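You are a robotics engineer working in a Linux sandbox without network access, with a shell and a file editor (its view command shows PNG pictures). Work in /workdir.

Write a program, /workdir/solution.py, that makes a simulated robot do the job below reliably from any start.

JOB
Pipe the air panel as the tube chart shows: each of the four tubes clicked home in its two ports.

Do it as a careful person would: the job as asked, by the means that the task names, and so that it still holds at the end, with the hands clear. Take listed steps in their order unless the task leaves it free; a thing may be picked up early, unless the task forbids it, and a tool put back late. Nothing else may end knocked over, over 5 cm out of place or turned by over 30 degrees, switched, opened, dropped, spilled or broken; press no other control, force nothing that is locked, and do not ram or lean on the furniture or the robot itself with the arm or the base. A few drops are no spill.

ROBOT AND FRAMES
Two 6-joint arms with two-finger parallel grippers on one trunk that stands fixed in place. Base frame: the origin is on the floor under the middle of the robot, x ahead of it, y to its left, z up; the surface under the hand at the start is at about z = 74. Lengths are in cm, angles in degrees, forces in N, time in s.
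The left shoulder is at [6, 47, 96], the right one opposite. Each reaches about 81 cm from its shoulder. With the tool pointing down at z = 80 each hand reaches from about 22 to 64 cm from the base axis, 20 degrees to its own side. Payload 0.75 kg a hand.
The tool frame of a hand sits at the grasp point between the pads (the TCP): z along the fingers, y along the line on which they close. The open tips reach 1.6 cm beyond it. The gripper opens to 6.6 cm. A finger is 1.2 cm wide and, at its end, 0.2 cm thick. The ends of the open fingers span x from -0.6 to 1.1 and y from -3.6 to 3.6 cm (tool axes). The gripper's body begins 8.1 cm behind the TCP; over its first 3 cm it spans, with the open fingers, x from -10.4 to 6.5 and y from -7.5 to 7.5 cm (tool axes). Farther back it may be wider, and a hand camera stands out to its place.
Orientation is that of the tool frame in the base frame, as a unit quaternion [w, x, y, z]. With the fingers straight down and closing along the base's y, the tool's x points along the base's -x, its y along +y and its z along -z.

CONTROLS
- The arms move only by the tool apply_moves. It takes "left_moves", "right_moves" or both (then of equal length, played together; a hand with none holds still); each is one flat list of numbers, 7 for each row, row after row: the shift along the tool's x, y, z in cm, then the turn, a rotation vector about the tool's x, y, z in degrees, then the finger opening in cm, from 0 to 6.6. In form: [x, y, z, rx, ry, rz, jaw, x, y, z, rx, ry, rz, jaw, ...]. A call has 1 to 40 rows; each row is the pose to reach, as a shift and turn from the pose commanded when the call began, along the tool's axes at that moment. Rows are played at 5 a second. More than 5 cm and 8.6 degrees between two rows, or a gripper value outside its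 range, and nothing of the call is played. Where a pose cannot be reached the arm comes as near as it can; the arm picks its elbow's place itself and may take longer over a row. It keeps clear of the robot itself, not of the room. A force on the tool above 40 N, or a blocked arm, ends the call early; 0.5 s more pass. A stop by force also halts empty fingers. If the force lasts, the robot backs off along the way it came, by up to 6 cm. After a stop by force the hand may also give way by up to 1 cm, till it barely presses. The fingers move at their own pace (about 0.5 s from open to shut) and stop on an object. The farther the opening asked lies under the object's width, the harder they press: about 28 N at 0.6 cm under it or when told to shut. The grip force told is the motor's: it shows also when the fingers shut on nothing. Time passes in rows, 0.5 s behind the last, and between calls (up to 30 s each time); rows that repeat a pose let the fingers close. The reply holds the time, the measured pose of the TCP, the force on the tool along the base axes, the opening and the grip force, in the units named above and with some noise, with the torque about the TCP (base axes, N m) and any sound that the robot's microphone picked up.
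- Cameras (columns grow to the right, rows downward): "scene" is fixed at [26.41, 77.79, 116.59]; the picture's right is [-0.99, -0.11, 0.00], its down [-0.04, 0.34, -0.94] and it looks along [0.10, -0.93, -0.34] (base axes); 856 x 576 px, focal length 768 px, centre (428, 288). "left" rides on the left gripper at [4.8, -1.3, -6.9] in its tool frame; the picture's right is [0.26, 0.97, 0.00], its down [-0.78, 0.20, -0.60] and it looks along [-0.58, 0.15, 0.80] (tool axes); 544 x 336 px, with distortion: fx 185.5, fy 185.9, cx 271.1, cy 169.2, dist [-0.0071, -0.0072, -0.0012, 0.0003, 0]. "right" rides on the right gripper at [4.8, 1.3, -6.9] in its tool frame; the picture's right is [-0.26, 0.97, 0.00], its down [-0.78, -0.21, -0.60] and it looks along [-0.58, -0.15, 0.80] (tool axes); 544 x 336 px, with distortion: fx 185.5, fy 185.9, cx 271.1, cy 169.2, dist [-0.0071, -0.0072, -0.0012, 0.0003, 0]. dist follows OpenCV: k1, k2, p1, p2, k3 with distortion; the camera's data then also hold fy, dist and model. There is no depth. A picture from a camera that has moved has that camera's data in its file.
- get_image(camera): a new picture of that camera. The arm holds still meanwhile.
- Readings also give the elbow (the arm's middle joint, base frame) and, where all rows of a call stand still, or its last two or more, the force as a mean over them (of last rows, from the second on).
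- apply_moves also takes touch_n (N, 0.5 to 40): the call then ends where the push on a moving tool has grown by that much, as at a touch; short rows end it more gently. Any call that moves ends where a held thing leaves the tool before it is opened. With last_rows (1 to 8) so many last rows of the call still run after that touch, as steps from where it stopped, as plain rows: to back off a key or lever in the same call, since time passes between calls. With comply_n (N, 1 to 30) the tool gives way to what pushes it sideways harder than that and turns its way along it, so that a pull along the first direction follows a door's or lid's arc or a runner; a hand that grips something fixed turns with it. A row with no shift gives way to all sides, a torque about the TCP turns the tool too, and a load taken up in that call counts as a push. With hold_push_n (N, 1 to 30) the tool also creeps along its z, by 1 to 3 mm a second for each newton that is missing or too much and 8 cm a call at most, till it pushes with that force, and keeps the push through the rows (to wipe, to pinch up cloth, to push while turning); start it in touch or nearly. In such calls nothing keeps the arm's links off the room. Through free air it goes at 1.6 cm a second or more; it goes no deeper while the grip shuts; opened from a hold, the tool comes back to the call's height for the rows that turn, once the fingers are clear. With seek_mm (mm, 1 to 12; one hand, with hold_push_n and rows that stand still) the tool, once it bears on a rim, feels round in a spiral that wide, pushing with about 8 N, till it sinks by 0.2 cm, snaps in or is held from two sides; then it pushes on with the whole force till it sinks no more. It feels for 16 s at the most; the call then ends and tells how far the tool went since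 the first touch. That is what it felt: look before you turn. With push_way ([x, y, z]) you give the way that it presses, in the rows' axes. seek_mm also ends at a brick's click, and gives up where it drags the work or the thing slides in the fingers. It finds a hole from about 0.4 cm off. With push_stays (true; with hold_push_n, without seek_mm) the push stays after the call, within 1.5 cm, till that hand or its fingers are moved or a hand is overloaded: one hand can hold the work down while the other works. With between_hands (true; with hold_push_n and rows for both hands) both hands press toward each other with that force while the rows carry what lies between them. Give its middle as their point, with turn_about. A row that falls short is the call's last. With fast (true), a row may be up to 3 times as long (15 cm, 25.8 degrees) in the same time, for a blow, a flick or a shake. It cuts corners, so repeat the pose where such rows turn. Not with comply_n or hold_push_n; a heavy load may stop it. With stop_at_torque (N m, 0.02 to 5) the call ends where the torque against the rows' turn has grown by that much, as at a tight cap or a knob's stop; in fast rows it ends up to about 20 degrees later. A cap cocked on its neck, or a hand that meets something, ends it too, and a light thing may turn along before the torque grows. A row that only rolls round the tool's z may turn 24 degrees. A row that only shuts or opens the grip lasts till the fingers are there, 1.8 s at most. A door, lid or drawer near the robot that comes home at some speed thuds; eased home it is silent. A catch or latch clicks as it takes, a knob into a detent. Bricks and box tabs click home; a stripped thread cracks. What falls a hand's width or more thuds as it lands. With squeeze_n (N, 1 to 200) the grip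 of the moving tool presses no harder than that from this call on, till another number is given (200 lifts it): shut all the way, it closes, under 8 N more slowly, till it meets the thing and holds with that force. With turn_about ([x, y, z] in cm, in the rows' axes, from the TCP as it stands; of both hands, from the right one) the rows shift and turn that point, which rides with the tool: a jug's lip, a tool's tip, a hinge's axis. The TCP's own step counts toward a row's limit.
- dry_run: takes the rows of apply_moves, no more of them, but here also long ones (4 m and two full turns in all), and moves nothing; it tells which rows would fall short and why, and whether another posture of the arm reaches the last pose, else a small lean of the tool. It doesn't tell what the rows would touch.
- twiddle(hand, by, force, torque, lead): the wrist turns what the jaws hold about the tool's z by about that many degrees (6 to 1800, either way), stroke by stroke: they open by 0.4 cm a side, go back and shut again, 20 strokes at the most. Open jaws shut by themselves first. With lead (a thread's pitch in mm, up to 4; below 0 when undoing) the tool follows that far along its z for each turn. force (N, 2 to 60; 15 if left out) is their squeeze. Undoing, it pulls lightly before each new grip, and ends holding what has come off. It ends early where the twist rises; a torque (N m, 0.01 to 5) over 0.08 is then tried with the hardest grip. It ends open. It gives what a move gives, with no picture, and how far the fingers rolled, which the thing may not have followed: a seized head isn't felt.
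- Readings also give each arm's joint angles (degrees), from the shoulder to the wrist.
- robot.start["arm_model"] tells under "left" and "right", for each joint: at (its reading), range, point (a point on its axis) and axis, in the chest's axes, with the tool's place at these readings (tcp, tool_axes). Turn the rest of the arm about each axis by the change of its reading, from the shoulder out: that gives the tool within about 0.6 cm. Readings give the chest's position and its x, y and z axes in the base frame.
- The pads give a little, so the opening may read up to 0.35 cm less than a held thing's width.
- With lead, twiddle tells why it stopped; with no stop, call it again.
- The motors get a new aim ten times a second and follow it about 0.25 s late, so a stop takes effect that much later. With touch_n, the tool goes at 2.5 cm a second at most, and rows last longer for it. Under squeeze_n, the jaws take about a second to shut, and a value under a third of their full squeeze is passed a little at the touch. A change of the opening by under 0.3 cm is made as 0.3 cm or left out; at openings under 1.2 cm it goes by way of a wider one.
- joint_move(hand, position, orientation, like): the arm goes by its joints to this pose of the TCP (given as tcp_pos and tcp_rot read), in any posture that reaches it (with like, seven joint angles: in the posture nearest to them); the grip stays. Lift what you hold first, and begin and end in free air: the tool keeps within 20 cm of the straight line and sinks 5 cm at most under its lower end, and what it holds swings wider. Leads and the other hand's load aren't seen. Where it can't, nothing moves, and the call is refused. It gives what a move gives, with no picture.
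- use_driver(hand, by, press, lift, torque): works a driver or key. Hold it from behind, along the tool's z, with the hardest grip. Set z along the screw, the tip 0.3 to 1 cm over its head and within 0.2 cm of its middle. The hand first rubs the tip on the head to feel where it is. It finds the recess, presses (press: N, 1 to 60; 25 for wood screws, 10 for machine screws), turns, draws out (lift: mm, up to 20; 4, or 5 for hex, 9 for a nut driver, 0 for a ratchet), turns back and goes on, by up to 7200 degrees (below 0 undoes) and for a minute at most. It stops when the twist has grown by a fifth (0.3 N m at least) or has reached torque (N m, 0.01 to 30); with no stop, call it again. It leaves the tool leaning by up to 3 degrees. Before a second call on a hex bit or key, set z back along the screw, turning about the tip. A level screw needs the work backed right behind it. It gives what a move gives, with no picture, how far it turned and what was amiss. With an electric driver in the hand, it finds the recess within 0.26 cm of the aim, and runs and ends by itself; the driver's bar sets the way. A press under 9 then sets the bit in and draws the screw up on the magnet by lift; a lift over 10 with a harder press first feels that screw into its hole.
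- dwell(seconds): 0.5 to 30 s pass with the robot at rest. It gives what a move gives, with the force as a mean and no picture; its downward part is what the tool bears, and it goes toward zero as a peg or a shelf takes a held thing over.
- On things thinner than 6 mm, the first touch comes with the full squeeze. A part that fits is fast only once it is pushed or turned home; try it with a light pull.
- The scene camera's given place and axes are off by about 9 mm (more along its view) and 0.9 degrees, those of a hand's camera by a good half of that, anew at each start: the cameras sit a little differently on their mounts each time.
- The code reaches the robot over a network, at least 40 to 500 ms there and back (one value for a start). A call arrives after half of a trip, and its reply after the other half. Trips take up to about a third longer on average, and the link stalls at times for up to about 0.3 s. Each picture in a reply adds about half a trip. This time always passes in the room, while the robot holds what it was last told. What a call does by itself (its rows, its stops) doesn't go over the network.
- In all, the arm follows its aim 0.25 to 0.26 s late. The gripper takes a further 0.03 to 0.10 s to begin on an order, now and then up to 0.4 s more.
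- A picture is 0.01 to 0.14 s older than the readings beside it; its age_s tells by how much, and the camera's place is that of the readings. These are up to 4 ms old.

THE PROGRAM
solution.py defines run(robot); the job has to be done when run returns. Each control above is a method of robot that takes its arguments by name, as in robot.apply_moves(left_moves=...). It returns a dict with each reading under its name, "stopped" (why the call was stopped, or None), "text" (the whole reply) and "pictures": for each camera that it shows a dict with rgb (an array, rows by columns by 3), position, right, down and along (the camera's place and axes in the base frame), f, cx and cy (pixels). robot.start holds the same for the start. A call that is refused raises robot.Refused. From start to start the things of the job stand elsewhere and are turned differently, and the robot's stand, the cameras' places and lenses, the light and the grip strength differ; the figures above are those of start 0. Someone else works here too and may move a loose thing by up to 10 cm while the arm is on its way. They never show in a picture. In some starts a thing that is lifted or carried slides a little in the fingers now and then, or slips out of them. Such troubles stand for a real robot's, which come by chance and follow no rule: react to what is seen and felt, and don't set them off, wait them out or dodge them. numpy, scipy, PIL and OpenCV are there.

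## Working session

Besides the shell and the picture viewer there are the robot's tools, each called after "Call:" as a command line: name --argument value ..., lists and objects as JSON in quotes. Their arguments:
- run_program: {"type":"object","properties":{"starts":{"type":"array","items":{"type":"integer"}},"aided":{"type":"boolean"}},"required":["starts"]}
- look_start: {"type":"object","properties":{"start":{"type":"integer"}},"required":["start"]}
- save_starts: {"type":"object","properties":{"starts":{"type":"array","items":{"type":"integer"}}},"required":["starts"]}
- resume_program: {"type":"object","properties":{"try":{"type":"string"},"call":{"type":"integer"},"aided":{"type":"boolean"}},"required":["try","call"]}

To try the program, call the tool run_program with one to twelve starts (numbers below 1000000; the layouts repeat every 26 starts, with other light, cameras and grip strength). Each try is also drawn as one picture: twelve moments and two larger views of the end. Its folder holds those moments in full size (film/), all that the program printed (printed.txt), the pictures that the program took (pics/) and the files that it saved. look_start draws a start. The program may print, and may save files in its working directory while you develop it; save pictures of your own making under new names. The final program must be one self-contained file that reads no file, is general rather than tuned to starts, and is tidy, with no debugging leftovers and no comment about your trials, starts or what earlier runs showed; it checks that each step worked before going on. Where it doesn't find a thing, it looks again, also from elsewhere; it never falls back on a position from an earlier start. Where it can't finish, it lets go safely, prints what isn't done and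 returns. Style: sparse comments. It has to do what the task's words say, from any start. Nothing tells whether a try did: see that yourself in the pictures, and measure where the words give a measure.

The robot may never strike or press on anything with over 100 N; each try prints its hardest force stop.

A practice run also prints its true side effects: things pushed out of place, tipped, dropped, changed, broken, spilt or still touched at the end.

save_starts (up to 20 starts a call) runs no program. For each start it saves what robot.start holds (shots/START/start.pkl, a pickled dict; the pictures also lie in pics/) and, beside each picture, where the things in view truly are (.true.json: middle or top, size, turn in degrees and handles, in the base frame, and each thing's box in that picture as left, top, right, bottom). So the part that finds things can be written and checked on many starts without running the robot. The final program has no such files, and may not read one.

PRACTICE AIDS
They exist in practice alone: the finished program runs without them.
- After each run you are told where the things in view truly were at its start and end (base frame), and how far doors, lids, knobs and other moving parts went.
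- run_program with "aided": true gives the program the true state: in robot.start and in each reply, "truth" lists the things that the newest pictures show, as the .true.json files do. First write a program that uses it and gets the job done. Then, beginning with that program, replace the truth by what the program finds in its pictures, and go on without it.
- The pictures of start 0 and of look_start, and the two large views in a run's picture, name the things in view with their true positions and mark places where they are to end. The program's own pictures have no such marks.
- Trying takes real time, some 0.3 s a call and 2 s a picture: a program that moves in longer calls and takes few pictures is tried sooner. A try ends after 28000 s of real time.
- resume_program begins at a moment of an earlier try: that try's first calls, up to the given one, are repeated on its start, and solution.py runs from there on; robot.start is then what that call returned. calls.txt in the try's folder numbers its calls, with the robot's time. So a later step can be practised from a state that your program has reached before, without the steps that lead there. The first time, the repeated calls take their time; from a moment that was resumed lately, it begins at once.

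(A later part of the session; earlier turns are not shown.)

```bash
                return self.clicked.add(port)
            shoulder = np.r_[goal[:2], max(plug.c[2], HOME + 0.3) + BODY_HALF]
            for _ in range(4):
                off = shoulder + 0.55 * UP - arm.at(FINGER_HEEL)
                note('  heel', off)
                if np.linalg.norm(off[:2]) < 0.13 and off[2] < 0.25:
                    break
                arm.creep(FINGER_HEEL, shoulder + 0.55 * UP)
            arm.grip(0.55, 3)
            arm.creep(FINGER_HEEL, shoulder, 3.0)
            for force in (10, 17, 22, 26, 29):
                if arm.snapped or arm.at(FINGER_HEEL)[2] < goal[2] - 1.2:
                    break
                arm.creep(FINGER_HEEL, np.r_[goal[:2], arm.at(FINGER_HEEL)[2]], force)
                note('  press', force, arm.at(FINGER_HEEL) - goal, arm.force, arm.opening)
            arm.creep(FINGER_HEEL, arm.at(FINGER_HEEL) + 0.3 * UP)
            arm.grip(GAPE)
            if arm.snapped:
                self.standing(arm, port, colour)  # DEV
                return self.clicked.add(port)
        raise Trouble('the plug did not click')

    def press_again(self, port):
        """Goes back to a plug that stands in its port but is not known to be home."""
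        colour = self.panel.filled[port]
        held = in_grip(colour, SLANTS[0])
        (_, azimuth), arm = min(((self.planner.place(arm, held, port), arm) for arm in self.arms), key=lambda way: way[0][0])
        note('==== again', port, arm.side, azimuth)
        if azimuth is None:
            self.presses[port] += 1
            return
        self.make_room(arm)
        p, R = upright_pose(held, azimuth, self.panel.port(port) + 1.5 * UP)
        arm.jaw, arm.snapped = GAPE, False
        self.travel(arm, [[(p - 12 * heading(azimuth) + 3 * UP, R), (p - 4 * heading(azimuth), R)]], (93, 99), self.planner.tubes())
        self.look(arm)
        self.click(arm, port, colour)
        self.withdraw(arm)

    def make_room(self, arm):
        other = self.arms[arm is self.arms[0]]
        self.travel(other, [[self.aside(other)]], (99,), self.planner.tubes())

    def withdraw(self, arm):
        """Draws the open fingers off whatever they stand round."""
        back = -arm.R @ approach(SLANTS[0])
        try:
            arm.play(route(arm, [(arm.p + 4 * back + UP, arm.R), (arm.p + 7 * back + 3 * UP, arm.R)])
                     or route(arm, [(arm.p + 3 * back + UP, arm.R)]) or route(arm, [(arm.p + 4 * UP, arm.R)]))
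        except Trouble as trouble:
            note('!!!! trouble withdraw', trouble)

    def pipe(self, plan):
        arm, colour = plan.arm, plan.plug.colour
        note('==== pipe', arm.side, colour, plan.plug.c, plan.slant, plan.side, plan.port, plan.cost)
        self.make_room(arm)
        self.pick(arm, plan.plug, plan.slant, plan.side)
        if plan.port is None:
            self.planner.failures.append(plan)
            return self.lay(arm)
        arm.snapped = False
        self.insert(arm, plan.port)
        arm.creep(np.zeros(3), arm.p, 1.0)
        arm.release(GAPE)
        self.click(arm, plan.port, colour)
        self.withdraw(arm)

    def recover(self):
        """Lays down what a hand holds, and frees the fingers."""
        for arm in self.arms:
            for step in (self.lay, lambda a: a.release(GAPE), self.withdraw):
                try:
                    if arm.p[2] < 95 and (step != self.lay or arm.held and arm.opening > 1.0):
                        step(arm)
                except Trouble as trouble:
                    note('!!!! trouble recover', trouble)

    def work(self):
        views, looks = self.locate(), 0
        for _ in range(60):
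            if self.robot.t > CAP: break  # DEV
            self.inspect(views)
            plan = self.choose(views)
            unsure = [port for port in self.panel.filled if port not in self.clicked and self.presses[port] < 4]
            if not unsure and (len(self.panel.filled) == len(PORTS) or plan is None and looks >= 2 * len(SURVEYS)):
                break
            if not unsure and (plan is None or plan.cost > 15 and looks < 2):
                looks += 1
                views = self.survey(looks) + views[1:3]
                continue
            try:
                self.press_again(unsure[0]) if unsure else self.pipe(plan)
            except Trouble as trouble:
                note('!!!! trouble', trouble)
                if unsure:
                    self.presses[unsure[0]] += 1
                else:
                    self.planner.failures.append(plan)
                self.recover()
            views, looks = self.survey(0), 0
        print('not clicked:', [name for name in PORTS if name not in self.clicked])


E
cat > t9.py <<'E'
from lib import *
import sys
for i in map(int,sys.argv[1:]) if sys.argv[1:] else range(26):
    class F:
        start=load(i); Refused=KeyError
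        def dry_run(**kw): return {'text':''}
    NOTES.clear(); t0=time.time(); j=Job(F); v=j.locate(); t1=time.time(); w=j.choose(v)
    print(i,j.panel.origin[:2],'%.1f'%w.cost,w.arm.side,w.plug.colour,w.plug.c,w.plug.a,w.slant,w.side,w.port, j.planner.place(w.arm,in_grip(w.plug.colour,w.slant),w.port) if w.port else '','%.1f %.1f'%(t1-t0,time.time()-t1))
E
python3 t9.py
```

```text
      1      ['heard: pop']
      6     ['heard: snap']
      5 s     ['heard: snap']
      1 s     ['the right forearm leant on something, u
0 [47.03 -0.89] 1.9 right red [38.15  9.07 74.76] [ 0.09  1.   -0.  ] 52 [ 0.  0. -1.] A (np.float64(0.8067420479412024), 15) 1.9 1.4
1 [46.99  9.35] 3.6 left red [40.56 30.72 74.76] [-0.02  1.    0.  ] 52 [ 0.26  0.01 -0.97] A (np.float64(0.8401098929664363), 35) 1.9 1.5
2 [46.93 -5.49] 2.0 right red [39.25  6.53 74.76] [0.11 0.99 0.  ] 52 [ 0.  0. -1.] A (np.float64(1.0460897256460164), 75) 1.9 1.5
3 [46.35 -0.48] 2.3 right red [38.8   3.62 74.76] [0.02 1.   0.  ] 60 [ 0.  0. -1.] A (np.float64(1.0310769990255064), 75) 1.9 1.6
4 [46.96 -0.3 ] 2.1 right red [37.54  8.1  74.76] [ 0.14  0.99 -0.  ] 60 [ 0.  0. -1.] A (np.float64(0.693861964927005), 25) 1.9 1.6
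5 [47.29  9.61] 2.2 left red [39.35 15.61 74.76] [ 0.09  1.   -0.  ] 52 [ 0.  0. -1.] A (np.float64(0.7040512029414172), 30) 2.0 1.3
6 [52.18  9.45] 5.4 right red [ 45.59 -16.26  74.76] [ 0.06 -1.   -0.  ] 68 [ 0.  0. -1.] A (np.float64(3.5203605620024216), 25) 2.0 1.7
7 [47.06 -0.66] 3.9 left red [36.89 19.15 74.76] [ 0.01  1.   -0.  ] 52 [ 0.  0. -1.] A (np.float64(2.936545850176852), -15) 2.0 1.6
8 [46.57 10.31] 8.2 left red [35.29 21.48 74.76] [ 0.04  1.   -0.  ] 52 [ 0.  0. -1.] PUSH (np.float64(2.543794848093764), 20) 2.0 2.6
9 [46.92 -4.88] 3.4 right red [ 39.73 -15.75  74.76] [ 0.16 -0.99 -0.  ] 60 [ 0.  0. -1.] A (np.float64(0.7877046811480192), 25) 2.0 1.4
10 [ 47.21 -10.  ] 2.1 right red [39.6   4.15 74.76] [-0.03  1.    0.  ] 60 [ 0.  0. -1.] A (np.float64(0.8392946462544264), 25) 2.0 1.4
11 [47.53 -0.65] 3.4 right red [ 36.04 -14.84  74.76] [ 0.1  -0.99 -0.  ] 60 [ 0.  0. -1.] A (np.float64(0.5163804301622056), 20) 2.0 1.5
12 [47.05 -5.27] 2.3 left red [39.64 19.21 74.76] [0.12 0.99 0.  ] 68 [ 0.  0. -1.] A (np.float64(0.782090083100657), -30) 2.0 1.5
13 [51.87 10.16] 3.5 right red [ 46.08 -15.45  74.76] [ 0.2  -0.98 -0.  ] 76 [ 0.  0. -1.] A (np.float64(1.3521896630364811), 35) 1.8 1.2
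14 [46.95 -9.83] 1.8 right red [34.51 11.96 74.95] [ 0.01  0.97 -0.22] 52 [-0.   -0.22 -0.97] A (np.float64(0.5662574757804464), -35) 1.9 1.4
15 [47.    8.99] 1.5 left red [36.98 30.33 74.76] [-0.02  1.    0.  ] 52 [ 0.  0. -1.] A (np.float64(0.5749073014417188), 25) 1.9 1.3
16 [52.23  9.81] 3.5 right red [ 42.33 -11.14  74.76] [-0.04 -1.   -0.  ] 76 [ 0.  0. -1.] A (np.float64(1.272393494645058), 35) 1.9 1.4
17 [47.6   4.86] 3.8 left red [36.23 18.76 74.76] [-0.06  1.    0.  ] 52 [ 0.  0. -1.] A (np.float64(2.7833324671928583), 20) 1.9 1.4
18 [47.06 -0.41] 2.2 right red [ 37.21 -25.02  74.76] [-0.05 -1.   -0.  ] 52 [ 0.  0. -1.] A (np.float64(1.2997945058922364), -25) 1.9 1.8
19 [47.06  4.68] 4.3 left red [36.74 14.79 74.76] [-0.03  1.    0.  ] 52 [ 0.  0. -1.] A (np.float64(0.8655279096197246), 20) 1.9 1.6
20 [51.92  9.67] 2.4 left red [42.44 -8.83 74.76] [ 0.04 -1.    0.  ] 52 [ 0.  0. -1.] A (np.float64(1.023141249226819), -75) 2.0 1.3
21 [46.83 -5.56] 1.8 right red [ 34.19 -28.62  74.76] [-0.06 -1.    0.  ] 52 [ 0.  0. -1.] A (np.float64(0.6260583288675117), -30) 1.9 1.5
22 [47.23  0.2 ] 4.1 left red [38.59 20.98 74.76] [-0.08  1.    0.  ] 60 [ 0.  0. -1.] A (np.float64(2.8420113445582214), 5) 2.0 1.6
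23 [47.15 -0.53] 3.8 left red [37.91 24.16 74.76] [0.11 0.99 0.  ] 52 [ 0.  0. -1.] A (np.float64(2.9411309398544994), -20) 2.0 1.6
24 [47.49  5.21] 2.6 left red [ 37.68 -11.57  74.76] [-0.03 -1.   -0.  ] 52 [ 0.  0. -1.] A (np.float64(1.1158896732829147), -80) 2.0 1.7
25 [ 47.34 -10.63] 3.0 right red [ 40.15 -16.96  74.76] [ 0.14 -0.99 -0.  ] 60 [ 0.  0. -1.] A (np.float64(0.7814034465288698), 60) 2.0 1.9
```

```bash
cd /workdir && ls && wc -l src/*.py main.py && cat mk.sh && cat main.py && cat src/x_log.py
```

```text
ba1.py
ba2.pkl
ba2.py
ba3.py
cal.py
cam.py
collect.py
d1.py
dev.py
dry1.py
dry2.py
dry_rows.pkl
e1.py
e2.py
e3.py
e4.py
e5.py
e6.py
e7.py
fing.py
fr2.py
fr3.py
fr4.py
fric.py
h1.py
h2.py
h3.py
h4.py
h5.py
hand.py
hset.pkl
hset.py
kin.py
lib.py
main.py
mk.sh
mont.py
pics
ps.py
rp.py
runs
sheet.py
shots
solution.py
src
src_013
start0
stiff.py
stiff2.py
stiff3.py
t1.py
t2.py
t3.py
t4.py
t5.py
t6.py
t7.py
t8.py
t9.py
v
zoom.py
   79 src/a_base.py
  131 src/b_view.py
  165 src/c_panel.py
   61 src/d_plug.py
  268 src/e_arm.py
  107 src/f_room.py
  122 src/g_find.py
  185 src/h_plan.py
  395 src/i_job.py
   34 src/x_log.py
   10 main.py
 1557 total
#!/bin/bash
# mk.sh exp.py [run-dir]  -> solution.py (dev build; embeds the start of that run for resumes)
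cat src/[a-x]_*.py > solution.py
if [ -n "$2" ]; then python3 - "$2" >> solution.py <<'PY'
import pickle,sys,zlib,base64
s=pickle.load(open(f'runs/{sys.argv[1]}/log.pkl','rb'))[0][2]
s['pictures'].pop('scene')
print('import zlib, base64\nSTART = zlib.decompress(base64.b64decode(%r))'%base64.b64encode(zlib.compress(pickle.dumps(s))))
PY
fi
cat $1 >> solution.py
def run(robot):
    robot = Log(robot); job = None
    try:
        job = Job(robot)
        job.work()
    except Exception:
        note(traceback.format_exc()); print(traceback.format_exc()[-400:])
    finally:
        robot.save(); open('notes.txt', 'w').write('\n'.join(NOTES))
        print('troubles:', [n.split('trouble ')[1][:40] for n in NOTES if '!!!!' in n])
import pickle, time, traceback
ROBOT = []
class Log:
    def __init__(self, robot):
        self.r = robot; self.start = robot.start; self.Refused = robot.Refused; self.items = [('start', {}, robot.start)]; self.t = 0; self.pics = 0
        ROBOT[:] = [self]
    def __getattr__(self, name):
        f = getattr(self.r, name)
        def g(**kw):
            out = f(**kw)
            small = dict(out); small['pictures'] = {c: {k: v for k, v in p.items() if k != 'rgb'} for c, p in out['pictures'].items()}
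            self.items.append((name, kw, small)); self.t = out.get('t', self.t); self.pics += name == 'get_image'
            return out
        return g
    def save(self):
        pickle.dump(self.items, open('log.pkl', 'wb'))
NOTES = []
def fmt(x):
    if isinstance(x, float): return '%.2f' % x
    if isinstance(x, np.ndarray): return '[' + ' '.join('%.2f' % v for v in x.ravel()) + ']'
    if isinstance(x, tuple): return '(' + ' '.join(map(fmt, x)) + ')'
    return str(x)
def note(*a):
    r = ROBOT[0] if ROBOT else None
    NOTES.append(('%3d p%d %3.0fs ' % (len(r.items) - 1, r.pics, r.t) if r else '') + ' '.join(map(fmt, a)))
def extra(r):
    return [l[:170] for l in r['text'].split('\n') if not l.startswith(('t:', 'left_', 'right_', 'chest', 'left joints', 'right joints'))]
def dev_truth(job, arm, fit):
    T = [t for t in ROBOT[0].items[-1][2].get('truth') or [] if t['name'] == fit.colour + ' tube plug']
    if T:
        m = job.panel.local(arm.at(fit.at(0.7))); o = job.panel.origin
        m = m + [47.3 + 5 * round((o[0] - 47.3) / 5), 5 * round((o[1] + .2) / 5) - .2, 0]
        t = min(T, key=lambda t: np.linalg.norm(m - t['centre'])); h = unit(arm.R[:, 2] * [1, 1, 0]); e = m - t['centre']
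        note('      est-truth rad/tan/z', np.array([e @ h, e @ np.cross(UP, h), e[2]]), 'tilt', angle(arm.R @ fit.a, -UP), t['tilt'])
```

```bash
cd /workdir && cat src/a_base.py src/b_view.py src/c_panel.py
```

```text
"""Pipes the air panel: eight plugs, each picked up with a leaning hand, stood upright and clicked into its port."""
import collections
import copy
import itertools

import cv2
import numpy as np
from scipy import ndimage
from scipy.spatial import cKDTree
from scipy.spatial.transform import Rotation

UP = np.array([0.0, 0.0, 1.0])
TABLE = 74.0

CHART = {'red': ('A', 'PUSH'), 'green': ('B', 'PULL'), 'blue': ('P', 'AIR'), 'yellow': ('X', 'PEDAL')}

# A colour's tint is the least of these mixes of red, green and blue; between the two shares of the brightness it counts.
HUES = {'red': ([(1, -1, 0), (1, 0, -1)], 0.33, 0.5), 'green': ([(-1, 1, 0), (0, 1, -1)], 0.13, 0.27),
        'blue': ([(-0.7, -0.3, 1)], 0.27, 0.42), 'yellow': ([(-0.5, 1.5, -1), (1.5, -0.5, -1)], 0.25, 0.42)}

# The panel in its own frame: x to the back, y to the left, from the middle of the valve's ports.
PORTS = {'X': (0, 6.75), 'P': (0, 2.25), 'A': (0, -2.25), 'B': (0, -6.75),
         'PEDAL': (0, 16.26), 'AIR': (8.41, 16.26), 'PUSH': (8.41, -2.76), 'PULL': (8.41, -15.76)}
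PLATE = (-4.33, 12.21, -21.76, 20.27)
BLOCKS = [(-3.0, 1.8, -9.2, 9.2), (-3.0, 1.85, 13.85, 18.65), (5.5, 10.35, 13.85, 18.65), (5.5, 10.35, -17.95, -0.7)]
PLATE_TOP, BLOCK_TOP, NUT_TOP, COLLAR_FOOT, MOUTH = 74.3, 78.01, 78.5, 79.35, 79.62
COLLAR_R, BARREL_R, NUT_R = 0.705, 0.6, 0.7
LABEL_X, LABEL_HALF = (-2.71, -1.17), (0.84, 1.93)

# A plug, along its axis from the middle of its body.
BODY_R, BODY_HALF, STEM_R, TIP = 0.76, 1.3, 0.28, 2.7
HOME, TUBE_LENGTH = MOUTH + BODY_HALF, 29.0


class Trouble(Exception):
    """A step did not work."""


def unit(v):
    v = np.asarray(v, float)
    return v / np.maximum(np.linalg.norm(v, axis=-1, keepdims=True), 1e-12)


def rot(vec):
    return Rotation.from_rotvec(vec).as_matrix()


def rotvec(R):
    return Rotation.from_matrix(R).as_rotvec()


def heading(deg):
    return np.array([np.cos(np.radians(deg)), np.sin(np.radians(deg)), 0.0])


def angle(a, b):
    return np.degrees(np.arccos(np.clip(np.sum(unit(a) * unit(b), -1), -1, 1)))


def across(axis):
    a = unit(np.cross(axis, np.eye(3)[np.argmin(np.abs(axis))]))
    return a, np.cross(axis, a)


def cylinder(start, end, radius, n=24):
    a, b = across(unit(end - start))
    t = np.linspace(0, 2 * np.pi, n, endpoint=False)[:, None]
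    ring = radius * (a * np.cos(t) + b * np.sin(t))
    return np.vstack([start + ring, end + ring])


def tool_axes(azimuth, lean):
    """Fingers down with the tool's -x towards the azimuth, then raised towards it by the lean."""
    h, t = heading(azimuth), np.radians(lean)
    z = h * np.sin(t) - UP * np.cos(t)
    x = -h * np.cos(t) - UP * np.sin(t)
    return np.column_stack([x, np.cross(z, x), z])


class View:
    """A picture with its camera's pose (p, R) and its colour maps."""

    def __init__(self, picture):
        self.p = np.array(picture['position'], float)
        u, _, vt = np.linalg.svd(np.column_stack([picture['right'], picture['down'], picture['along']]))
        self.R = u @ vt
        self.f = np.array([picture['f'], picture.get('fy', picture['f'])], float)
        self.c = np.array([picture['cx'], picture['cy']], float)
        self.k = np.array(picture.get('dist', np.zeros(5)), float)
        rgb = cv2.GaussianBlur(picture['rgb'].astype(np.float32), (0, 0), 0.6)
        self.size = np.array(rgb.shape[1::-1])
        top, low = rgb.max(2), rgb.min(2)
        grey = (top - low < 0.25 * top) & (top > 70) & (top < 245)
        if grey.sum() > 500:
            cast = rgb[grey].mean(0) / np.array([0.97, 1.0, 1.05], np.float32)
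            rgb = rgb * (cast.mean() / cast)
        self.rgb = rgb
        self.light = rgb.mean(2)
        self.power = (self.light / 255) ** 2.5
        self.hidden = np.zeros(rgb.shape[:2], np.float32)
        self.cache = {}

    def colour_maps(self, colour):
        if colour not in self.cache:
            weights, low, high = HUES[colour]
            tint, top = np.maximum((self.rgb @ np.array(weights, np.float32).T).min(2), 0), self.rgb.max(2) + 15
            around = cv2.morphologyEx(tint, cv2.MORPH_CLOSE, cv2.getStructuringElement(cv2.MORPH_ELLIPSE, (9, 9)))
            highlight = (around > low * top) & (tint > 0.35 * around) & (self.light > 120)
            tint = np.where(highlight, around, tint)
            self.cache[colour] = tint, np.clip((tint / top - low) / (high - low), 0, 1)
        return self.cache[colour]

    def tint(self, colour):
        return self.colour_maps(colour)[0]

    def share(self, colour):
        """0 to 1: how surely each pixel has this colour."""
        return self.colour_maps(colour)[1]

    def moved(self, e):
        """The same picture from a camera shifted by e[:3] and turned by e[3:] (radians)."""
        other = copy.copy(self)
        other.p, other.R = self.p + e[:3], rot(e[3:]) @ self.R
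        return other

    def warp(self, n):
        k1, k2, p1, p2, k3 = self.k
        x, y = n[..., 0], n[..., 1]
        r2 = np.minimum(x * x + y * y, 4.0)
        g = r2 * (k1 + r2 * (k2 + r2 * k3))
        return np.stack([x * g + 2 * p1 * x * y + p2 * (r2 + 2 * x * x), y * g + p1 * (r2 + 2 * y * y) + 2 * p2 * x * y], -1)

    def pixel(self, local):
        n = np.clip(local[..., :2] / np.maximum(local[..., 2:], 0.05), -9, 9)
        return (n + self.warp(n)) * self.f + self.c

    def project(self, X):
        return self.pixel((X - self.p) @ self.R)

    def depth(self, X):
        return (X - self.p) @ self.R[:, 2]

    def ray(self, px):
        n = d = (np.asarray(px, float) - self.c) / self.f
        for _ in range(8):
            n = d - self.warp(n)
        return unit(np.concatenate([n, np.ones_like(n[..., :1])], -1) @ self.R.T)

    def on_level(self, px, z):
        v = self.ray(px)
        return self.p + v * (z - self.p[2]) / np.minimum(v[..., 2:], -1e-3)

    def inside(self, px, margin=0):
        return np.all((px >= margin) & (px <= self.size - 1 - margin), -1)

    def shows(self, X, margin=3):
        px = self.project(X)
        return self.inside(px, margin) & (self.depth(X) > 1.5) & (sample(self.hidden, px) < 0.5)

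    def paint(self, image, corners, value=1):
        """Fills the outline of a convex body."""
        px = np.round(np.clip(self.project(corners), -4000, 4000) * 4).astype(np.int32)
        cv2.fillConvexPoly(image, cv2.convexHull(px), value, shift=2)

    def outline(self, corners, spacing=2.0):
        """Points along the outline of a convex body, and the outline's outward normals in the picture."""
        px = self.project(corners)
        a = cv2.convexHull(px.astype(np.float32), returnPoints=False)[:, 0]
        b = np.roll(a, -1)
        side = px[b] - px[a]
        length = np.linalg.norm(side, axis=1)
        run = np.r_[0, np.cumsum(length)]
        at = np.linspace(0, run[-1], int(np.clip(run[-1] / spacing, 8, 120)) + 2)[1:-1]
        k = np.clip(np.searchsorted(run, at) - 1, 0, len(a) - 1)
        part = ((at - run[k]) / np.maximum(length[k], 1e-9))[:, None]
        X = corners[a[k]] * (1 - part) + corners[b[k]] * part
        normal = unit(side[k][:, ::-1] * [1, -1])
        normal *= np.sign(np.sum(normal * (self.project(X) - px.mean(0)), 1))[:, None]
        return X, normal

    def slopes(self, X, normal):
        """How far each point's image moves along its normal for each cm that the point moves."""
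        px = self.project(X)
        return np.column_stack([np.sum((self.project(X + 0.01 * d) - px) * normal, 1) / 0.01 for d in np.eye(3)])


def sample(image, px):
    px = np.asarray(px)
    at = px.reshape(-1, 2)[:, ::-1].T
    return ndimage.map_coordinates(image, at, order=1, mode='constant').reshape(px.shape[:-1])


def find_edges(image, px, normal, reach, either=False):
    """The clearest fall of the image along each normal: its offset, and the values before and behind it."""
    t = np.arange(-reach - 2.5, reach + 2.51, 0.5)
    profile = sample(image, px[:, None] + t[:, None] * normal[:, None])
    fall = profile[:, 3:-5] + profile[:, 2:-6] - profile[:, 5:-3] - profile[:, 6:-2]
    fall = np.abs(fall) if either else fall
    t = t[4:-4]
    k = np.argmax((fall * np.exp(-0.5 * (t / reach) ** 2))[:, 1:-1], 1) + 1
    rows = np.arange(len(px))
    for _ in range(2):
        k = np.clip(k + (fall[rows, k + 1] > fall[rows, k]) - 1 * (fall[rows, k - 1] > fall[rows, k]), 1, len(t) - 2)
    a, b, c = fall[rows, k - 1], fall[rows, k], fall[rows, k + 1]
    peak = (b >= a) & (b >= c)
    offset = t[k] + 0.25 * (a - c) / np.minimum(a - 2 * b + c, -1e-9) * peak
    before, behind = profile[rows, k], profile[rows, k + 8]
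    return offset, before, np.where(peak, behind, before)


def rectangle(x0, x1, y0, y1, z):
    return np.array([[x0, y0, z], [x1, y0, z], [x1, y1, z], [x0, y1, z]], float)


class Panel:
    """The panel's place, and the fit of pictures to it."""

    def __init__(self, origin, yaw):
        self.origin, self.R = np.r_[origin[:2], 0.0], rot(UP * np.radians(yaw))
        self.filled = {}

    def world(self, local):
        return np.asarray(local, float) @ self.R.T + self.origin

    def local(self, X):
        return (X - self.origin) @ self.R

    def port(self, name, z=MOUTH):
        return self.world([*PORTS[name], z])

    def seated(self, name, colour):
        return Plug(colour, self.port(name, HOME), -UP)

    def ports(self, colour, filled):
        return [name for name in CHART[colour] if (name in self.filled) == filled]

    def label(self, name):
        x, y = PORTS[name]
        half = LABEL_HALF[len(name) > 1]
        return self.world(rectangle(x + LABEL_X[0], x + LABEL_X[1], y - half, y + half, BLOCK_TOP))

    def in_sight(self, view, X):
        """Whether neither a block nor another port's fitting stands between the camera and these points."""
        eye, P = self.local(view.p), self.local(X)
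        d = eye - P
        free = view.shows(X)
        with np.errstate(divide='ignore', invalid='ignore'):
            for x0, x1, y0, y1 in BLOCKS:
                a, b = ([x0, y0, TABLE] - P) / d, ([x1, y1, BLOCK_TOP - 0.03] - P) / d
                enter, leave = np.minimum(a, b).max(1), np.maximum(a, b).min(1)
                free &= ~((enter < leave) & (leave > 0.01) & (enter < 1))
        for name, xy in PORTS.items():
            off = xy - P[:, :2]
            t = np.sum(off * d[:, :2], 1) / np.sum(d[:, :2] ** 2, 1)
            near = np.linalg.norm(off - t[:, None] * d[:, :2], axis=1) < 0.85
            z = P[:, 2] + t * d[:, 2]
            top = MOUTH + (3.0 if name in self.filled else 0.3)
            free &= ~(near & (t > 0) & (t < 1) & (z < top) & (z > BLOCK_TOP - 0.2) & (np.linalg.norm(off, axis=1) > 0.9))
        return free

    def marks(self, view):
        """Outlines that the picture should show: (points, normals, kind)."""
        out = []
        for name in PORTS:
            if view.depth(self.port(name)) < 3:
                continue
            X, n = view.outline(cylinder(self.port(name, COLLAR_FOOT), self.port(name), COLLAR_R))
            keep = X[:, 2] < (COLLAR_FOOT + 0.01 if name in self.filled else np.inf)
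            out.append((X[keep], n[keep], 'blue'))
            if view.depth(self.label(name)).min() > 2 and view.p[2] > BLOCK_TOP + 1:
                out.append((*view.outline(self.label(name), 3.0), 'bright'))
        corners = self.world(rectangle(*PLATE, PLATE_TOP))
        for a, b in zip(corners, np.roll(corners, -1, 0)):
            X = np.linspace(a, b, int(np.linalg.norm(b - a)) + 2)[1:-1]
            n = unit(view.project(X + 0.05 * unit(b - a)) - view.project(X))[:, ::-1] * [1, -1]
            n *= np.sign(np.sum(n * (view.project(X + 0.01 * (X - corners.mean(0))) - view.project(X)), 1))[:, None]
            out.append((X, n, 'plate'))
        seen = [(X, n, kind, self.in_sight(view, X)) for X, n, kind in out if len(X)]
        return [(X[s], n[s], kind) for X, n, kind, s in seen if s.any()]

    def search(self, view, cov, rng):
        """The camera error, drawn from its spread, at which the fittings' colours fall on their places."""
        points, kinds = [], []
        for name in PORTS:
            towards = unit((view.p - self.port(name)) * [1, 1, 0])
            side = np.cross(UP, towards)
            for d in (towards, unit(towards + 1.2 * side), unit(towards - 1.2 * side)):
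                points += [self.port(name, MOUTH - 0.1) + 0.95 * COLLAR_R * d, self.port(name, NUT_TOP - 0.2) + 0.9 * NUT_R * d,
                           self.port(name, (NUT_TOP + COLLAR_FOOT) / 2) + BARREL_R * d]
                kinds += [0, 1, 2]
        points, kinds = np.array(points), np.array(kinds)
        usable = view.depth(points) > 3
        points, kinds = points[usable], kinds[usable]
        if not len(points):
            return np.zeros(6)
        free = 1 - view.hidden
        blue = view.share('blue')
        brass = np.clip((view.rgb[..., 0] - view.rgb[..., 2]) / (view.rgb[..., 0] + 15) * 5 - 1.2, 0, 1) * (1 - view.share('red'))
        dark = np.clip((95 - view.light) / 35, 0, 1) * free * (1 - blue)
        best, spread, prior = np.zeros(6), cov, np.linalg.inv(cov)
        for blur, count in ((2.0, 5000), (1.5, 1500), (1.0, 800), (0.7, 500)):
            e = np.vstack([best, rng.multivariate_normal(best, spread, count)])
            px = view.pixel(np.einsum('nki,nij->nkj', points - view.p - e[:, None, :3], rot(e[:, 3:]) @ view.R))
            b, y, d = (sample(cv2.GaussianBlur(m, (0, 0), blur), px[:, kinds == k]) for k, m in enumerate((blue, brass, dark)))
            n = min(b.shape[1], y.shape[1], d.shape[1])
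            b, y, d = b[:, :n], y[:, :n], d[:, :n]
            score = (np.sqrt(b * y) + 0.5 * np.sqrt(b * d) + 0.15 * (b + y)).sum(1) - 0.08 * np.sum(e @ prior * e, 1)
            order = np.argsort(-score)
            best = e[order[0]]
            off = e[order[:25]] - best
            spread = off.T @ off / 25 + 0.002 * cov
        return best

    def register(self, view, cov, rng):
        """The camera's error, its information matrix and the number of edge points that bear it out."""
        prior = np.linalg.inv(cov)
        e = self.search(view, cov, rng)
        info, good = np.zeros((6, 6)), 0
        for reach in (5, 4, 3, 2, 2, 2):
            now = view.moved(e)
            rows, offsets, weights = [], [], []
            for X, n, kind in self.marks(now):
                px = now.project(X)
                image = view.tint('blue') if kind == 'blue' else view.light
                offset, before, behind = find_edges(image, px, n, reach)
                at = px + offset[:, None] * n
                if kind == 'blue':
                    ok = (sample(view.share('blue'), at - n) > 0.4) & (behind < 0.6 * before)
                else:
                    ok = (before > 110) & (behind < 0.85 * before) & (behind > 55)
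                    ok &= np.max([sample(view.share(c), at + 2 * n) for c in CHART], 0) < 0.3
                g = now.slopes(X, n)
                rows.append(np.hstack([-g, np.cross(g, X - now.p)])[ok])
                offsets.append(offset[ok])
                weights.append(np.full(ok.sum(), {'blue': 1.0, 'bright': 0.5, 'plate': 0.3}[kind]))
            if sum(map(len, offsets)) < 12:
                return np.zeros(6), np.zeros((6, 6)), 0
            A, d, w0 = np.vstack(rows), np.concatenate(offsets), np.concatenate(weights)
            step = np.zeros(6)
            for _ in range(5):
                w = w0 / (1 + ((d - A @ step) / (0.3 * reach)) ** 2) ** 2
                info = A.T @ (A * w[:, None])
                step = np.linalg.solve(info + prior, A.T @ (w * d) - prior @ e)
            e, good = e + step, int(np.sum(np.abs(d - A @ step) < 0.7))
        return e, info, good


def find_panel(view, rng):
    """The panel, by the pattern of its blue collars, and the error of the camera that shows it."""
    count, _, stats, centres = cv2.connectedComponentsWithStats((view.share('blue') > 0.4).astype(np.uint8))
    spots = view.on_level(centres[1:], MOUTH - 0.1)
    size = stats[1:, 2:4].max(1) * view.depth(spots) / view.f[0]
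    spots = spots[(size > 0.6) & (size < 2.6), :2]
    if len(spots) < 5:
        return None, None
    best = (0, None)
    for yaw in range(-30, 31, 2):
        for scale in (0.96, 1.0, 1.04):
            ports = scale * np.array(list(PORTS.values())) @ rot(UP * np.radians(yaw))[:2, :2].T
            origins = (spots[:, None] - ports).reshape(-1, 2)
            miss = np.linalg.norm((origins[:, None] + ports)[:, :, None] - spots, axis=-1).min(2)
            score = np.exp(-miss ** 2).sum(1)
            if score.max() > best[0]:
                best = (score.max(), origins[score.argmax()], yaw)
    if best[0] < 3.8:
        return None, None
    origin, yaw = np.r_[best[1], 0], best[2]
    for _ in range(2):
        e, _, good = Panel(origin, yaw).register(view, np.linalg.inv(firmness(1.0, 0.9)), rng)
        origin, yaw = view.p + rot(-e[5] * UP) @ (origin - view.p - e[:3]), yaw - np.degrees(e[5])
    panel = Panel(origin, yaw)
    e, _, good = panel.register(view, np.linalg.inv(firmness([0.2, 0.2, 1.0], [0.9, 0.9, 0.2])), rng)
    return (panel, e) if good >= 100 else (None, None)
```

```bash
cd /workdir && cat src/d_plug.py src/e_arm.py
```

```text
class Plug:
    """The middle of a plug's body and the way its stem points."""

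    def __init__(self, colour, c, a):
        self.colour, self.c, self.a = colour, np.array(c, float), unit(a)
        self.cover, self.agreed, self.spread = 0.0, [], 1.0

    def at(self, along):
        return self.c + along * self.a

    def slant(self):
        """For a plug in the tool frame: the angle from the fingers' line to its stem."""
        return np.degrees(np.arctan2(self.a[0], self.a[2]))

    def body(self):
        return np.vstack([cylinder(self.at(-BODY_HALF + 0.2), self.at(BODY_HALF), BODY_R),
                          cylinder(self.at(-BODY_HALF), self.at(0), BODY_R - 0.2)[:24]])

    def edge_rows(self, view, reach):
        X, n = view.outline(self.body(), 1.5)
        px = view.project(X)
        offset, before, behind = find_edges(view.tint(self.colour), px, n, reach)
        at = px + offset[:, None] * n
        seen = view.shows(X) & (sample(view.hidden, at + 1.5 * n) < 0.5)
        ok = seen & (sample(view.share(self.colour), at - 2 * n) > 0.4) & (behind < 0.55 * before)
        ok &= np.max([sample(view.share(c), at + 2 * n) for c in CHART if c != self.colour], 0) < 0.5
        # A bright background bleeds over the colour's edge; the edge of the light's power stays in place.
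        glare = (sample(view.light, at + 3 * n) + 10) / (sample(view.light, at - 2 * n) + 10)
        offset = offset - np.clip(2 * glare - 2.6, 0, 1) * find_edges(view.power, at, -n, 1.5)[0]
        g = view.slopes(X, n)
        return np.hstack([g, np.cross(X - self.c, g)])[ok], offset[ok], len(X), int(seen.sum())

    def fitted(self, views, prior, reaches=(6, 4, 3, 2, 2, 2), trust=1.5):
        """This plug moved onto its outline in the pictures; prior is the information that holds it where it is."""
        now, e = copy.copy(self), np.zeros(6)
        prior = prior + 1e-3 * np.eye(6)
        prior[3:, 3:] += 1e3 * np.outer(self.a, self.a)
        for reach in reaches:
            parts = [now.edge_rows(view, reach) for view in views]
            if sum(len(p[1]) for p in parts) < 8:
                now.cover, now.agreed = 0.0, [0] * len(views)
                return now
            A, d = np.vstack([p[0] for p in parts]), np.concatenate([p[1] for p in parts])
            step = np.zeros(6)
            for _ in range(5):
                w = np.repeat(np.broadcast_to(trust, len(parts)), [len(p[1]) for p in parts])
                w = w / (1 + ((d - A @ step) / (0.35 * reach)) ** 2) ** 2
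                info = A.T @ (A * w[:, None]) + prior
                step = np.linalg.solve(info, A.T @ (w * d) - prior @ e)
            e = e + step
            now.c, now.a = self.c + e[:3], rot(e[3:]) @ self.a
        now.agreed = [int(np.sum(np.abs(p[1] - p[0] @ step) < 0.8)) for p in parts]
        now.cover = sum(now.agreed) / max(sum(0.3 * p[2] + 0.7 * p[3] for p in parts if p[3]), 1)
        return now


def firmness(shift, turn):
    """An information matrix from spreads in cm and degrees."""
    return np.diag(np.r_[np.broadcast_to(shift, 3), np.radians(np.broadcast_to(turn, 3))] ** -2.0)


def finger(opening, side):
    """Corners of a finger's outer part, in the tool frame."""
    y = opening / 2
    return np.array([[x, side * (y + d), 1.64] for x in (-0.16, 0.82) for d in (0, 0.18)]
                    + [[x, side * (y + d), -3.0] for x in (-1.81, 1.76) for d in (0.45, 2.18)])


def finger_root(opening, side):
    y = opening / 2
    return np.array([[x, side * (y + d), z] for x, z, ds in ((-1.8, -3, (0.45, 2.2)), (1.8, -3, (0.45, 2.2)), (-3.1, -6.5, (0.6, 3.3)),
                                                             (2.5, -4.4, (0.55, 2.9)), (2.9, -5.4, (0.6, 3.2)), (2.4, -6.5, (0.6, 3.3))) for d in ds])


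class Arm:
    """One arm: its kinematics, its moves, and where its tool truly is (p, R)."""
    JOINTS = [0, 1, 3, 4, 5, 6]
    STIFFNESS = np.array([150.0, 250, 235, 55, 80, 15])

    def __init__(self, robot, side):
        self.robot, self.side = robot, side
        start = robot.start
        model = start['arm_model'][side]
        self.sign = 1 if side == 'right' else -1
        points = np.array(model['point']) @ np.array(start['chest axes']) + start['chest position']
        self.shoulder = points[1]
        self.upper = np.linalg.norm(points[3] - points[1])
        self.fore = np.linalg.norm(points[5] - points[3])
        self.hand = np.linalg.norm(np.subtract(model['tcp'], model['point'][5]))
        arm = points[3] - points[1]
        self.kink = np.degrees(np.arctan2(arm @ heading(self.sign * model['at'][0]), arm[2])) - model['at'][1]
        self.limits = np.array(model['range'])[self.JOINTS]
        self.error = np.zeros(9)
        self.spread = np.diag(np.r_[np.radians([0.6, 0.8, 1.2, 2.5, 2.5, 3.0]), 0.6, 0.6, 0.6] ** 2)
        # Middle and half width of the band, in degrees, within which friction holds each of the three big joints.
        self.band = np.array([[0, 0.35], [-0.5, 0.8], [0.2, 0.45]])
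        self.band_spread = np.tile(np.diag([0.35, 0.12]) ** 2, (3, 1, 1))
        self.load, self.snapped, self.held, self.aim_known = np.zeros(6), False, None, True
        self.q = np.array(start[side + '_joint angles'])[self.JOINTS]
        self.read(start)
        self.aim, self.jaw = (self.read_p, self.read_R), self.opening
        view = View(start['pictures'][side])
        self.told_mount = self.mount = (self.read_R.T @ (view.p - self.read_p), self.read_R.T @ view.R)

    def forward(self, q):
        """Tool place, tool axes, and the joints' points and axes."""
        s = self.sign
        a = np.radians(q * [s, 1, 1, s, 1, s])
        Y = np.eye(3)[1]
        R1 = rot(UP * a[0])
        elbow = self.shoulder + R1 @ rot(Y * (a[1] + np.radians(self.kink))) @ UP * self.upper
        R3 = R1 @ rot(Y * (a[1] + a[2]))
        wrist = elbow + R3[:, 2] * self.fore
        R4 = R3 @ rot(UP * a[3])
        R = R4 @ rot(Y * a[4]) @ rot(UP * a[5])
        points = np.array([self.shoulder, self.shoulder, elbow, wrist, wrist, wrist])
        axes = np.array([s * UP, R1[:, 1], R1[:, 1], s * R3[:, 2], R4[:, 1], s * R[:, 2]])
        return wrist + self.hand * R[:, 2], R, points, axes

    def inverse(self, p, R):
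        """Joint angles with the wrist bent as at the start, or None out of reach."""
        d = p - self.hand * R[:, 2] - self.shoulder
        span, u, f = np.linalg.norm(d), self.upper, self.fore
        if not 15 < span < u + f:
            return None
        turn = np.arctan2(d[1], d[0])
        slope = np.arctan2(np.hypot(d[0], d[1]), d[2])
        upper = slope - np.arccos((u * u + span * span - f * f) / (2 * u * span))
        fore = slope + np.arccos((f * f + span * span - u * u) / (2 * f * span))
        W = (rot(UP * turn) @ rot([0, fore, 0])).T @ R
        wrist = [np.arctan2(W[1, 2], W[0, 2]), np.arccos(np.clip(W[2, 2], -1, 1)), np.arctan2(W[2, 1], -W[2, 0])]
        q2 = np.degrees(upper) - self.kink
        s = self.sign
        return np.array([s * np.degrees(turn), q2, np.degrees(fore) - q2, *np.degrees(wrist) * [s, 1, s]])

    def slack(self, q):
        """Degrees to the nearest joint limit or to a straight elbow or wrist."""
        if q is None:
            return -90.0
        return min(np.min(q - self.limits[:, 0]), np.min(self.limits[:, 1] - q), (q[2] - self.kink - 10) / 2, q[4] - 10)

    def lever(self, q, point):
        """Shift and turn of a point on the tool for each part of the arm's error."""
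        _, _, points, axes = self.forward(q)
        return np.block([[np.cross(axes, point - points).T, np.eye(3)], [axes.T, np.zeros((3, 3))]])

    def read(self, reply):
        q = np.array(reply[self.side + '_joint angles'])[self.JOINTS]
        travel = np.abs(q - self.q)
        travel = np.minimum(travel + 0.3 * travel.max(), 50)
        self.spread += np.diag(np.r_[np.radians([0.04, 0.05, 0.06, 0.2, 0.2, 0.2]) ** 2 * (travel + 0.3), [2e-4 * travel.max()] * 3])
        self.band_spread[:, 0, 0] += 0.002 * (travel.max() + 1)
        self.snapped |= 'snap' in reply['text']
        self.q = q
        self.read_p = np.array(reply[self.side + '_tcp_pos'], float)
        self.read_R = Rotation.from_quat(np.roll(reply[self.side + '_tcp_rot'], -1)).as_matrix()
        self.opening = reply[self.side + '_opening']
        self.force = np.array(reply[self.side + '_ft_force'])
        self.settle()

    def settle(self):
        e = self.lever(self.q, self.read_p) @ self.error
        self.p, self.R = self.read_p + e[:3], rot(e[3:]) @ self.read_R

    def as_read(self, p, R):
        """The reading at which the tool truly has this pose."""
        q = self.inverse(p, R)
        e = self.lever(self.q if q is None else q, p) @ self.error
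        return p - e[:3], rot(-e[3:]) @ R

    def reach(self, p, R):
        return self.inverse(*self.as_read(p, R))

    def at(self, point):
        return self.p + self.R @ point

    def rows(self, poses):
        p0, R0 = self.aim
        rows = [np.r_[R0.T @ (p - p0), np.degrees(rotvec(R0.T @ R)), self.jaw] for p, R in poses]
        return {self.side + '_moves': np.concatenate(rows).tolist()}

    def can(self, poses):
        """Whether the robot finds these poses in reach and clear of itself."""
        try:
            return 'fall short' not in self.robot.dry_run(**self.rows(poses[::-1][::len(poses) // 40 + 1][::-1]))['text']
        except self.robot.Refused:
            return True

    def play(self, poses):
        """Commands these poses, given as readings, row by row."""
        self.load = np.zeros(6)
        for first in range(0, len(poses), 40):
            chunk = poses[first:first + 40]
            try:
                reply = self.robot.apply_moves(**self.rows(chunk))
            except self.robot.Refused as refusal:
                raise Trouble(str(refusal))
            self.read(reply)
            if extra(reply): note('   ', extra(reply))  # DEV
            self.aim = chunk[-1]
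            if reply['stopped'] or 'out of reach' in reply['text']:
                self.aim, self.aim_known = (self.read_p, self.read_R), False
                raise Trouble(reply['stopped'] or 'out of reach')

    def restate_aim(self):
        """After a move that fell short, tells the robot anew which pose it is to hold."""
        p, R = self.aim
        try:
            reply = self.robot.joint_move(hand=self.side, position=p.tolist(), like=np.insert(self.q, 2, 0).tolist(),
                                          orientation=np.roll(Rotation.from_matrix(R).as_quat(), 1).tolist())
        except self.robot.Refused as refusal:
            note('restate refused', refusal)
            return
        self.read(reply)
        note('restate', extra(reply), self.read_p - p)
        self.aim_known = not reply['stopped']

    def drive(self, turn, load):
        """Turns the joints by these angles, making up for their friction, and then commands the load beyond."""
        q, now = self.inverse(self.read_p, self.read_R), self.inverse(*self.aim)
        if q is None or now is None:
            raise Trouble('out of reach')
        side = np.clip(np.where(np.abs(turn) > 0.06, turn, turn + load)[:3] / 0.06, -1, 1)
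        edge = np.r_[q[:3] + self.band[:, 0] + side * self.band[:, 1], (now - self.load)[3:]]
        if self.slack(edge + turn + load) < -4:
            raise Trouble('out of reach')
        start = edge + self.load * load.any()
        n = 4 + int(max(np.abs(turn).max() / 2, np.abs(edge - now).max()))
        path = [now + t * (start - now) for t in (0.6, 0.9)]
        path += list(path[-1] + (1 - np.linspace(1, 0, n + 1)[1:, None] ** 2) * (start + turn - path[-1]))
        path += [path[-1] + t * (edge + load - start) for t in ((0.5, 0.85, 1, 1) if load.any() else (0,))]
        self.play([self.forward(joints)[:2] for joints in path])
        self.load = load
        reached = self.inverse(self.read_p, self.read_R)
        for j in np.flatnonzero((np.abs(side) == 1) & (reached is not None and not load.any())):
            h, spread = np.array([1, side[j]]), self.band_spread[j]
            gain = spread @ h / (h @ spread @ h + 0.1 ** 2)
            self.band[j] += gain * np.clip(path[-1][j] - reached[j] - h @ self.band[j], -0.8, 0.8)
            self.band_spread[j] = spread - np.outer(gain, h @ spread)

    def steer(self, p, R):
        """A short move to a true pose."""
        q, goal = self.inverse(self.read_p, self.read_R), self.reach(p, R)
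        if q is None or self.slack(goal) < -3:
            raise Trouble('out of reach')
        self.drive(goal - q, np.zeros(6))

    def creep(self, point, goal, press=0.0):
        """Takes a point of the tool to a goal close by with the big joints alone; it presses down there with this force."""
        lever = self.lever(self.q, self.at(point))[:3, :6]
        turn = np.r_[np.linalg.solve(lever[:, :3], goal - self.at(point)), 0, 0, 0]
        self.drive(np.degrees(turn), np.degrees(lever[2] * -0.01 * press / self.STIFFNESS))

    def grip(self, jaw, rows=2):
        self.jaw, load = jaw, self.load
        self.play([self.aim] * rows)
        self.load = load

    def release(self, jaw):
        self.held = None
        self.grip(jaw)

    def picture(self):
        """A view from the hand's camera, placed by the best knowledge of the arm."""
        return self.place(View(self.robot.get_image(camera=self.side)['pictures'][self.side]))

    def place(self, view):
        view.p, view.R = self.p + self.R @ self.mount[0], self.R @ self.mount[1]
        view.hidden = self.finger_mask(self.in_tool(view), (-1, 1))
        return view

    def finger_mask(self, local, sides):
        mask = np.zeros(local.light.shape, np.uint8)
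        for side in sides:
            for corners in (finger(self.opening, side), finger_root(self.opening, side)):
                cv2.fillConvexPoly(mask, cv2.convexHull(np.round(local.project(corners) * 4).astype(np.int32)), 1, shift=2)
        return mask.astype(np.float32)

    def in_tool(self, view):
        local = copy.copy(view)
        local.p, local.R = self.R.T @ (view.p - self.p), self.R.T @ view.R
        return local

    def on_held(self, view):
        """A view in the tool frame, with what may hide a held plug masked."""
        local = self.in_tool(view)
        local.hidden = self.finger_mask(local, (np.sign(local.p[1]),) if abs(local.p[1]) > 0.7 else ())
        return local

    def calibrate(self, shots):
        """Finds the camera's true place on the hand from the fingers' outlines; shots are (view, opening)."""
        e, prior = np.zeros(6), firmness(0.4, 0.35)
        for reach in (22, 14, 8, 4, 3, 3):
            rows, offsets = [], []
            for view, opening in shots:
                local = copy.copy(view)
                local.p, local.R = self.told_mount
                local = local.moved(e)
                for side in (-1, 1):
                    X, n = local.outline(finger(opening, side), 3.0)
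                    offset, before, behind = find_edges(255 - view.light, local.project(X), n, reach)
                    ok = (X[:, 2] > -2.4) & (before > 160) & (255 - behind > 1.4 * (255 - before) + 10)
                    g = local.slopes(X, n)
                    rows.append(np.hstack([-g, np.cross(g, X - local.p)])[ok])
                    offsets.append(offset[ok])
            A, d, step = np.vstack(rows), np.concatenate(offsets), np.zeros(6)
            for _ in range(5):
                w = 0.5 / (1 + ((d - A @ step) / (0.3 * reach)) ** 2) ** 2
                step = np.linalg.solve(A.T @ (A * w[:, None]) + prior, A.T @ (w * d) - prior @ e)
            e = e + step
        self.mount = (self.told_mount[0] + e[:3], rot(e[3:]) @ self.told_mount[1])
        return int(np.sum(np.abs(d - A @ step) < 0.7))

    def register(self, view, panel, rng):
        """Corrects the arm's error by the panel in the picture. Tells how many edge points agreed."""
        H = self.lever(self.q, view.p)
        cov = H @ self.spread @ H.T + np.linalg.inv(firmness(0.03, 0.1))
        e, info, good = panel.register(view, 1.5 * cov, rng)
        if good >= 30:
            weight = np.linalg.inv(1.5 * cov)
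            gain = 1.5 * self.spread @ H.T @ weight
            left = np.linalg.inv(info + weight)
            self.error = self.error + gain @ e
            self.spread = self.spread + gain @ (left / 1.5 - cov) @ gain.T
            self.settle()
            self.place(view)
        return good
```

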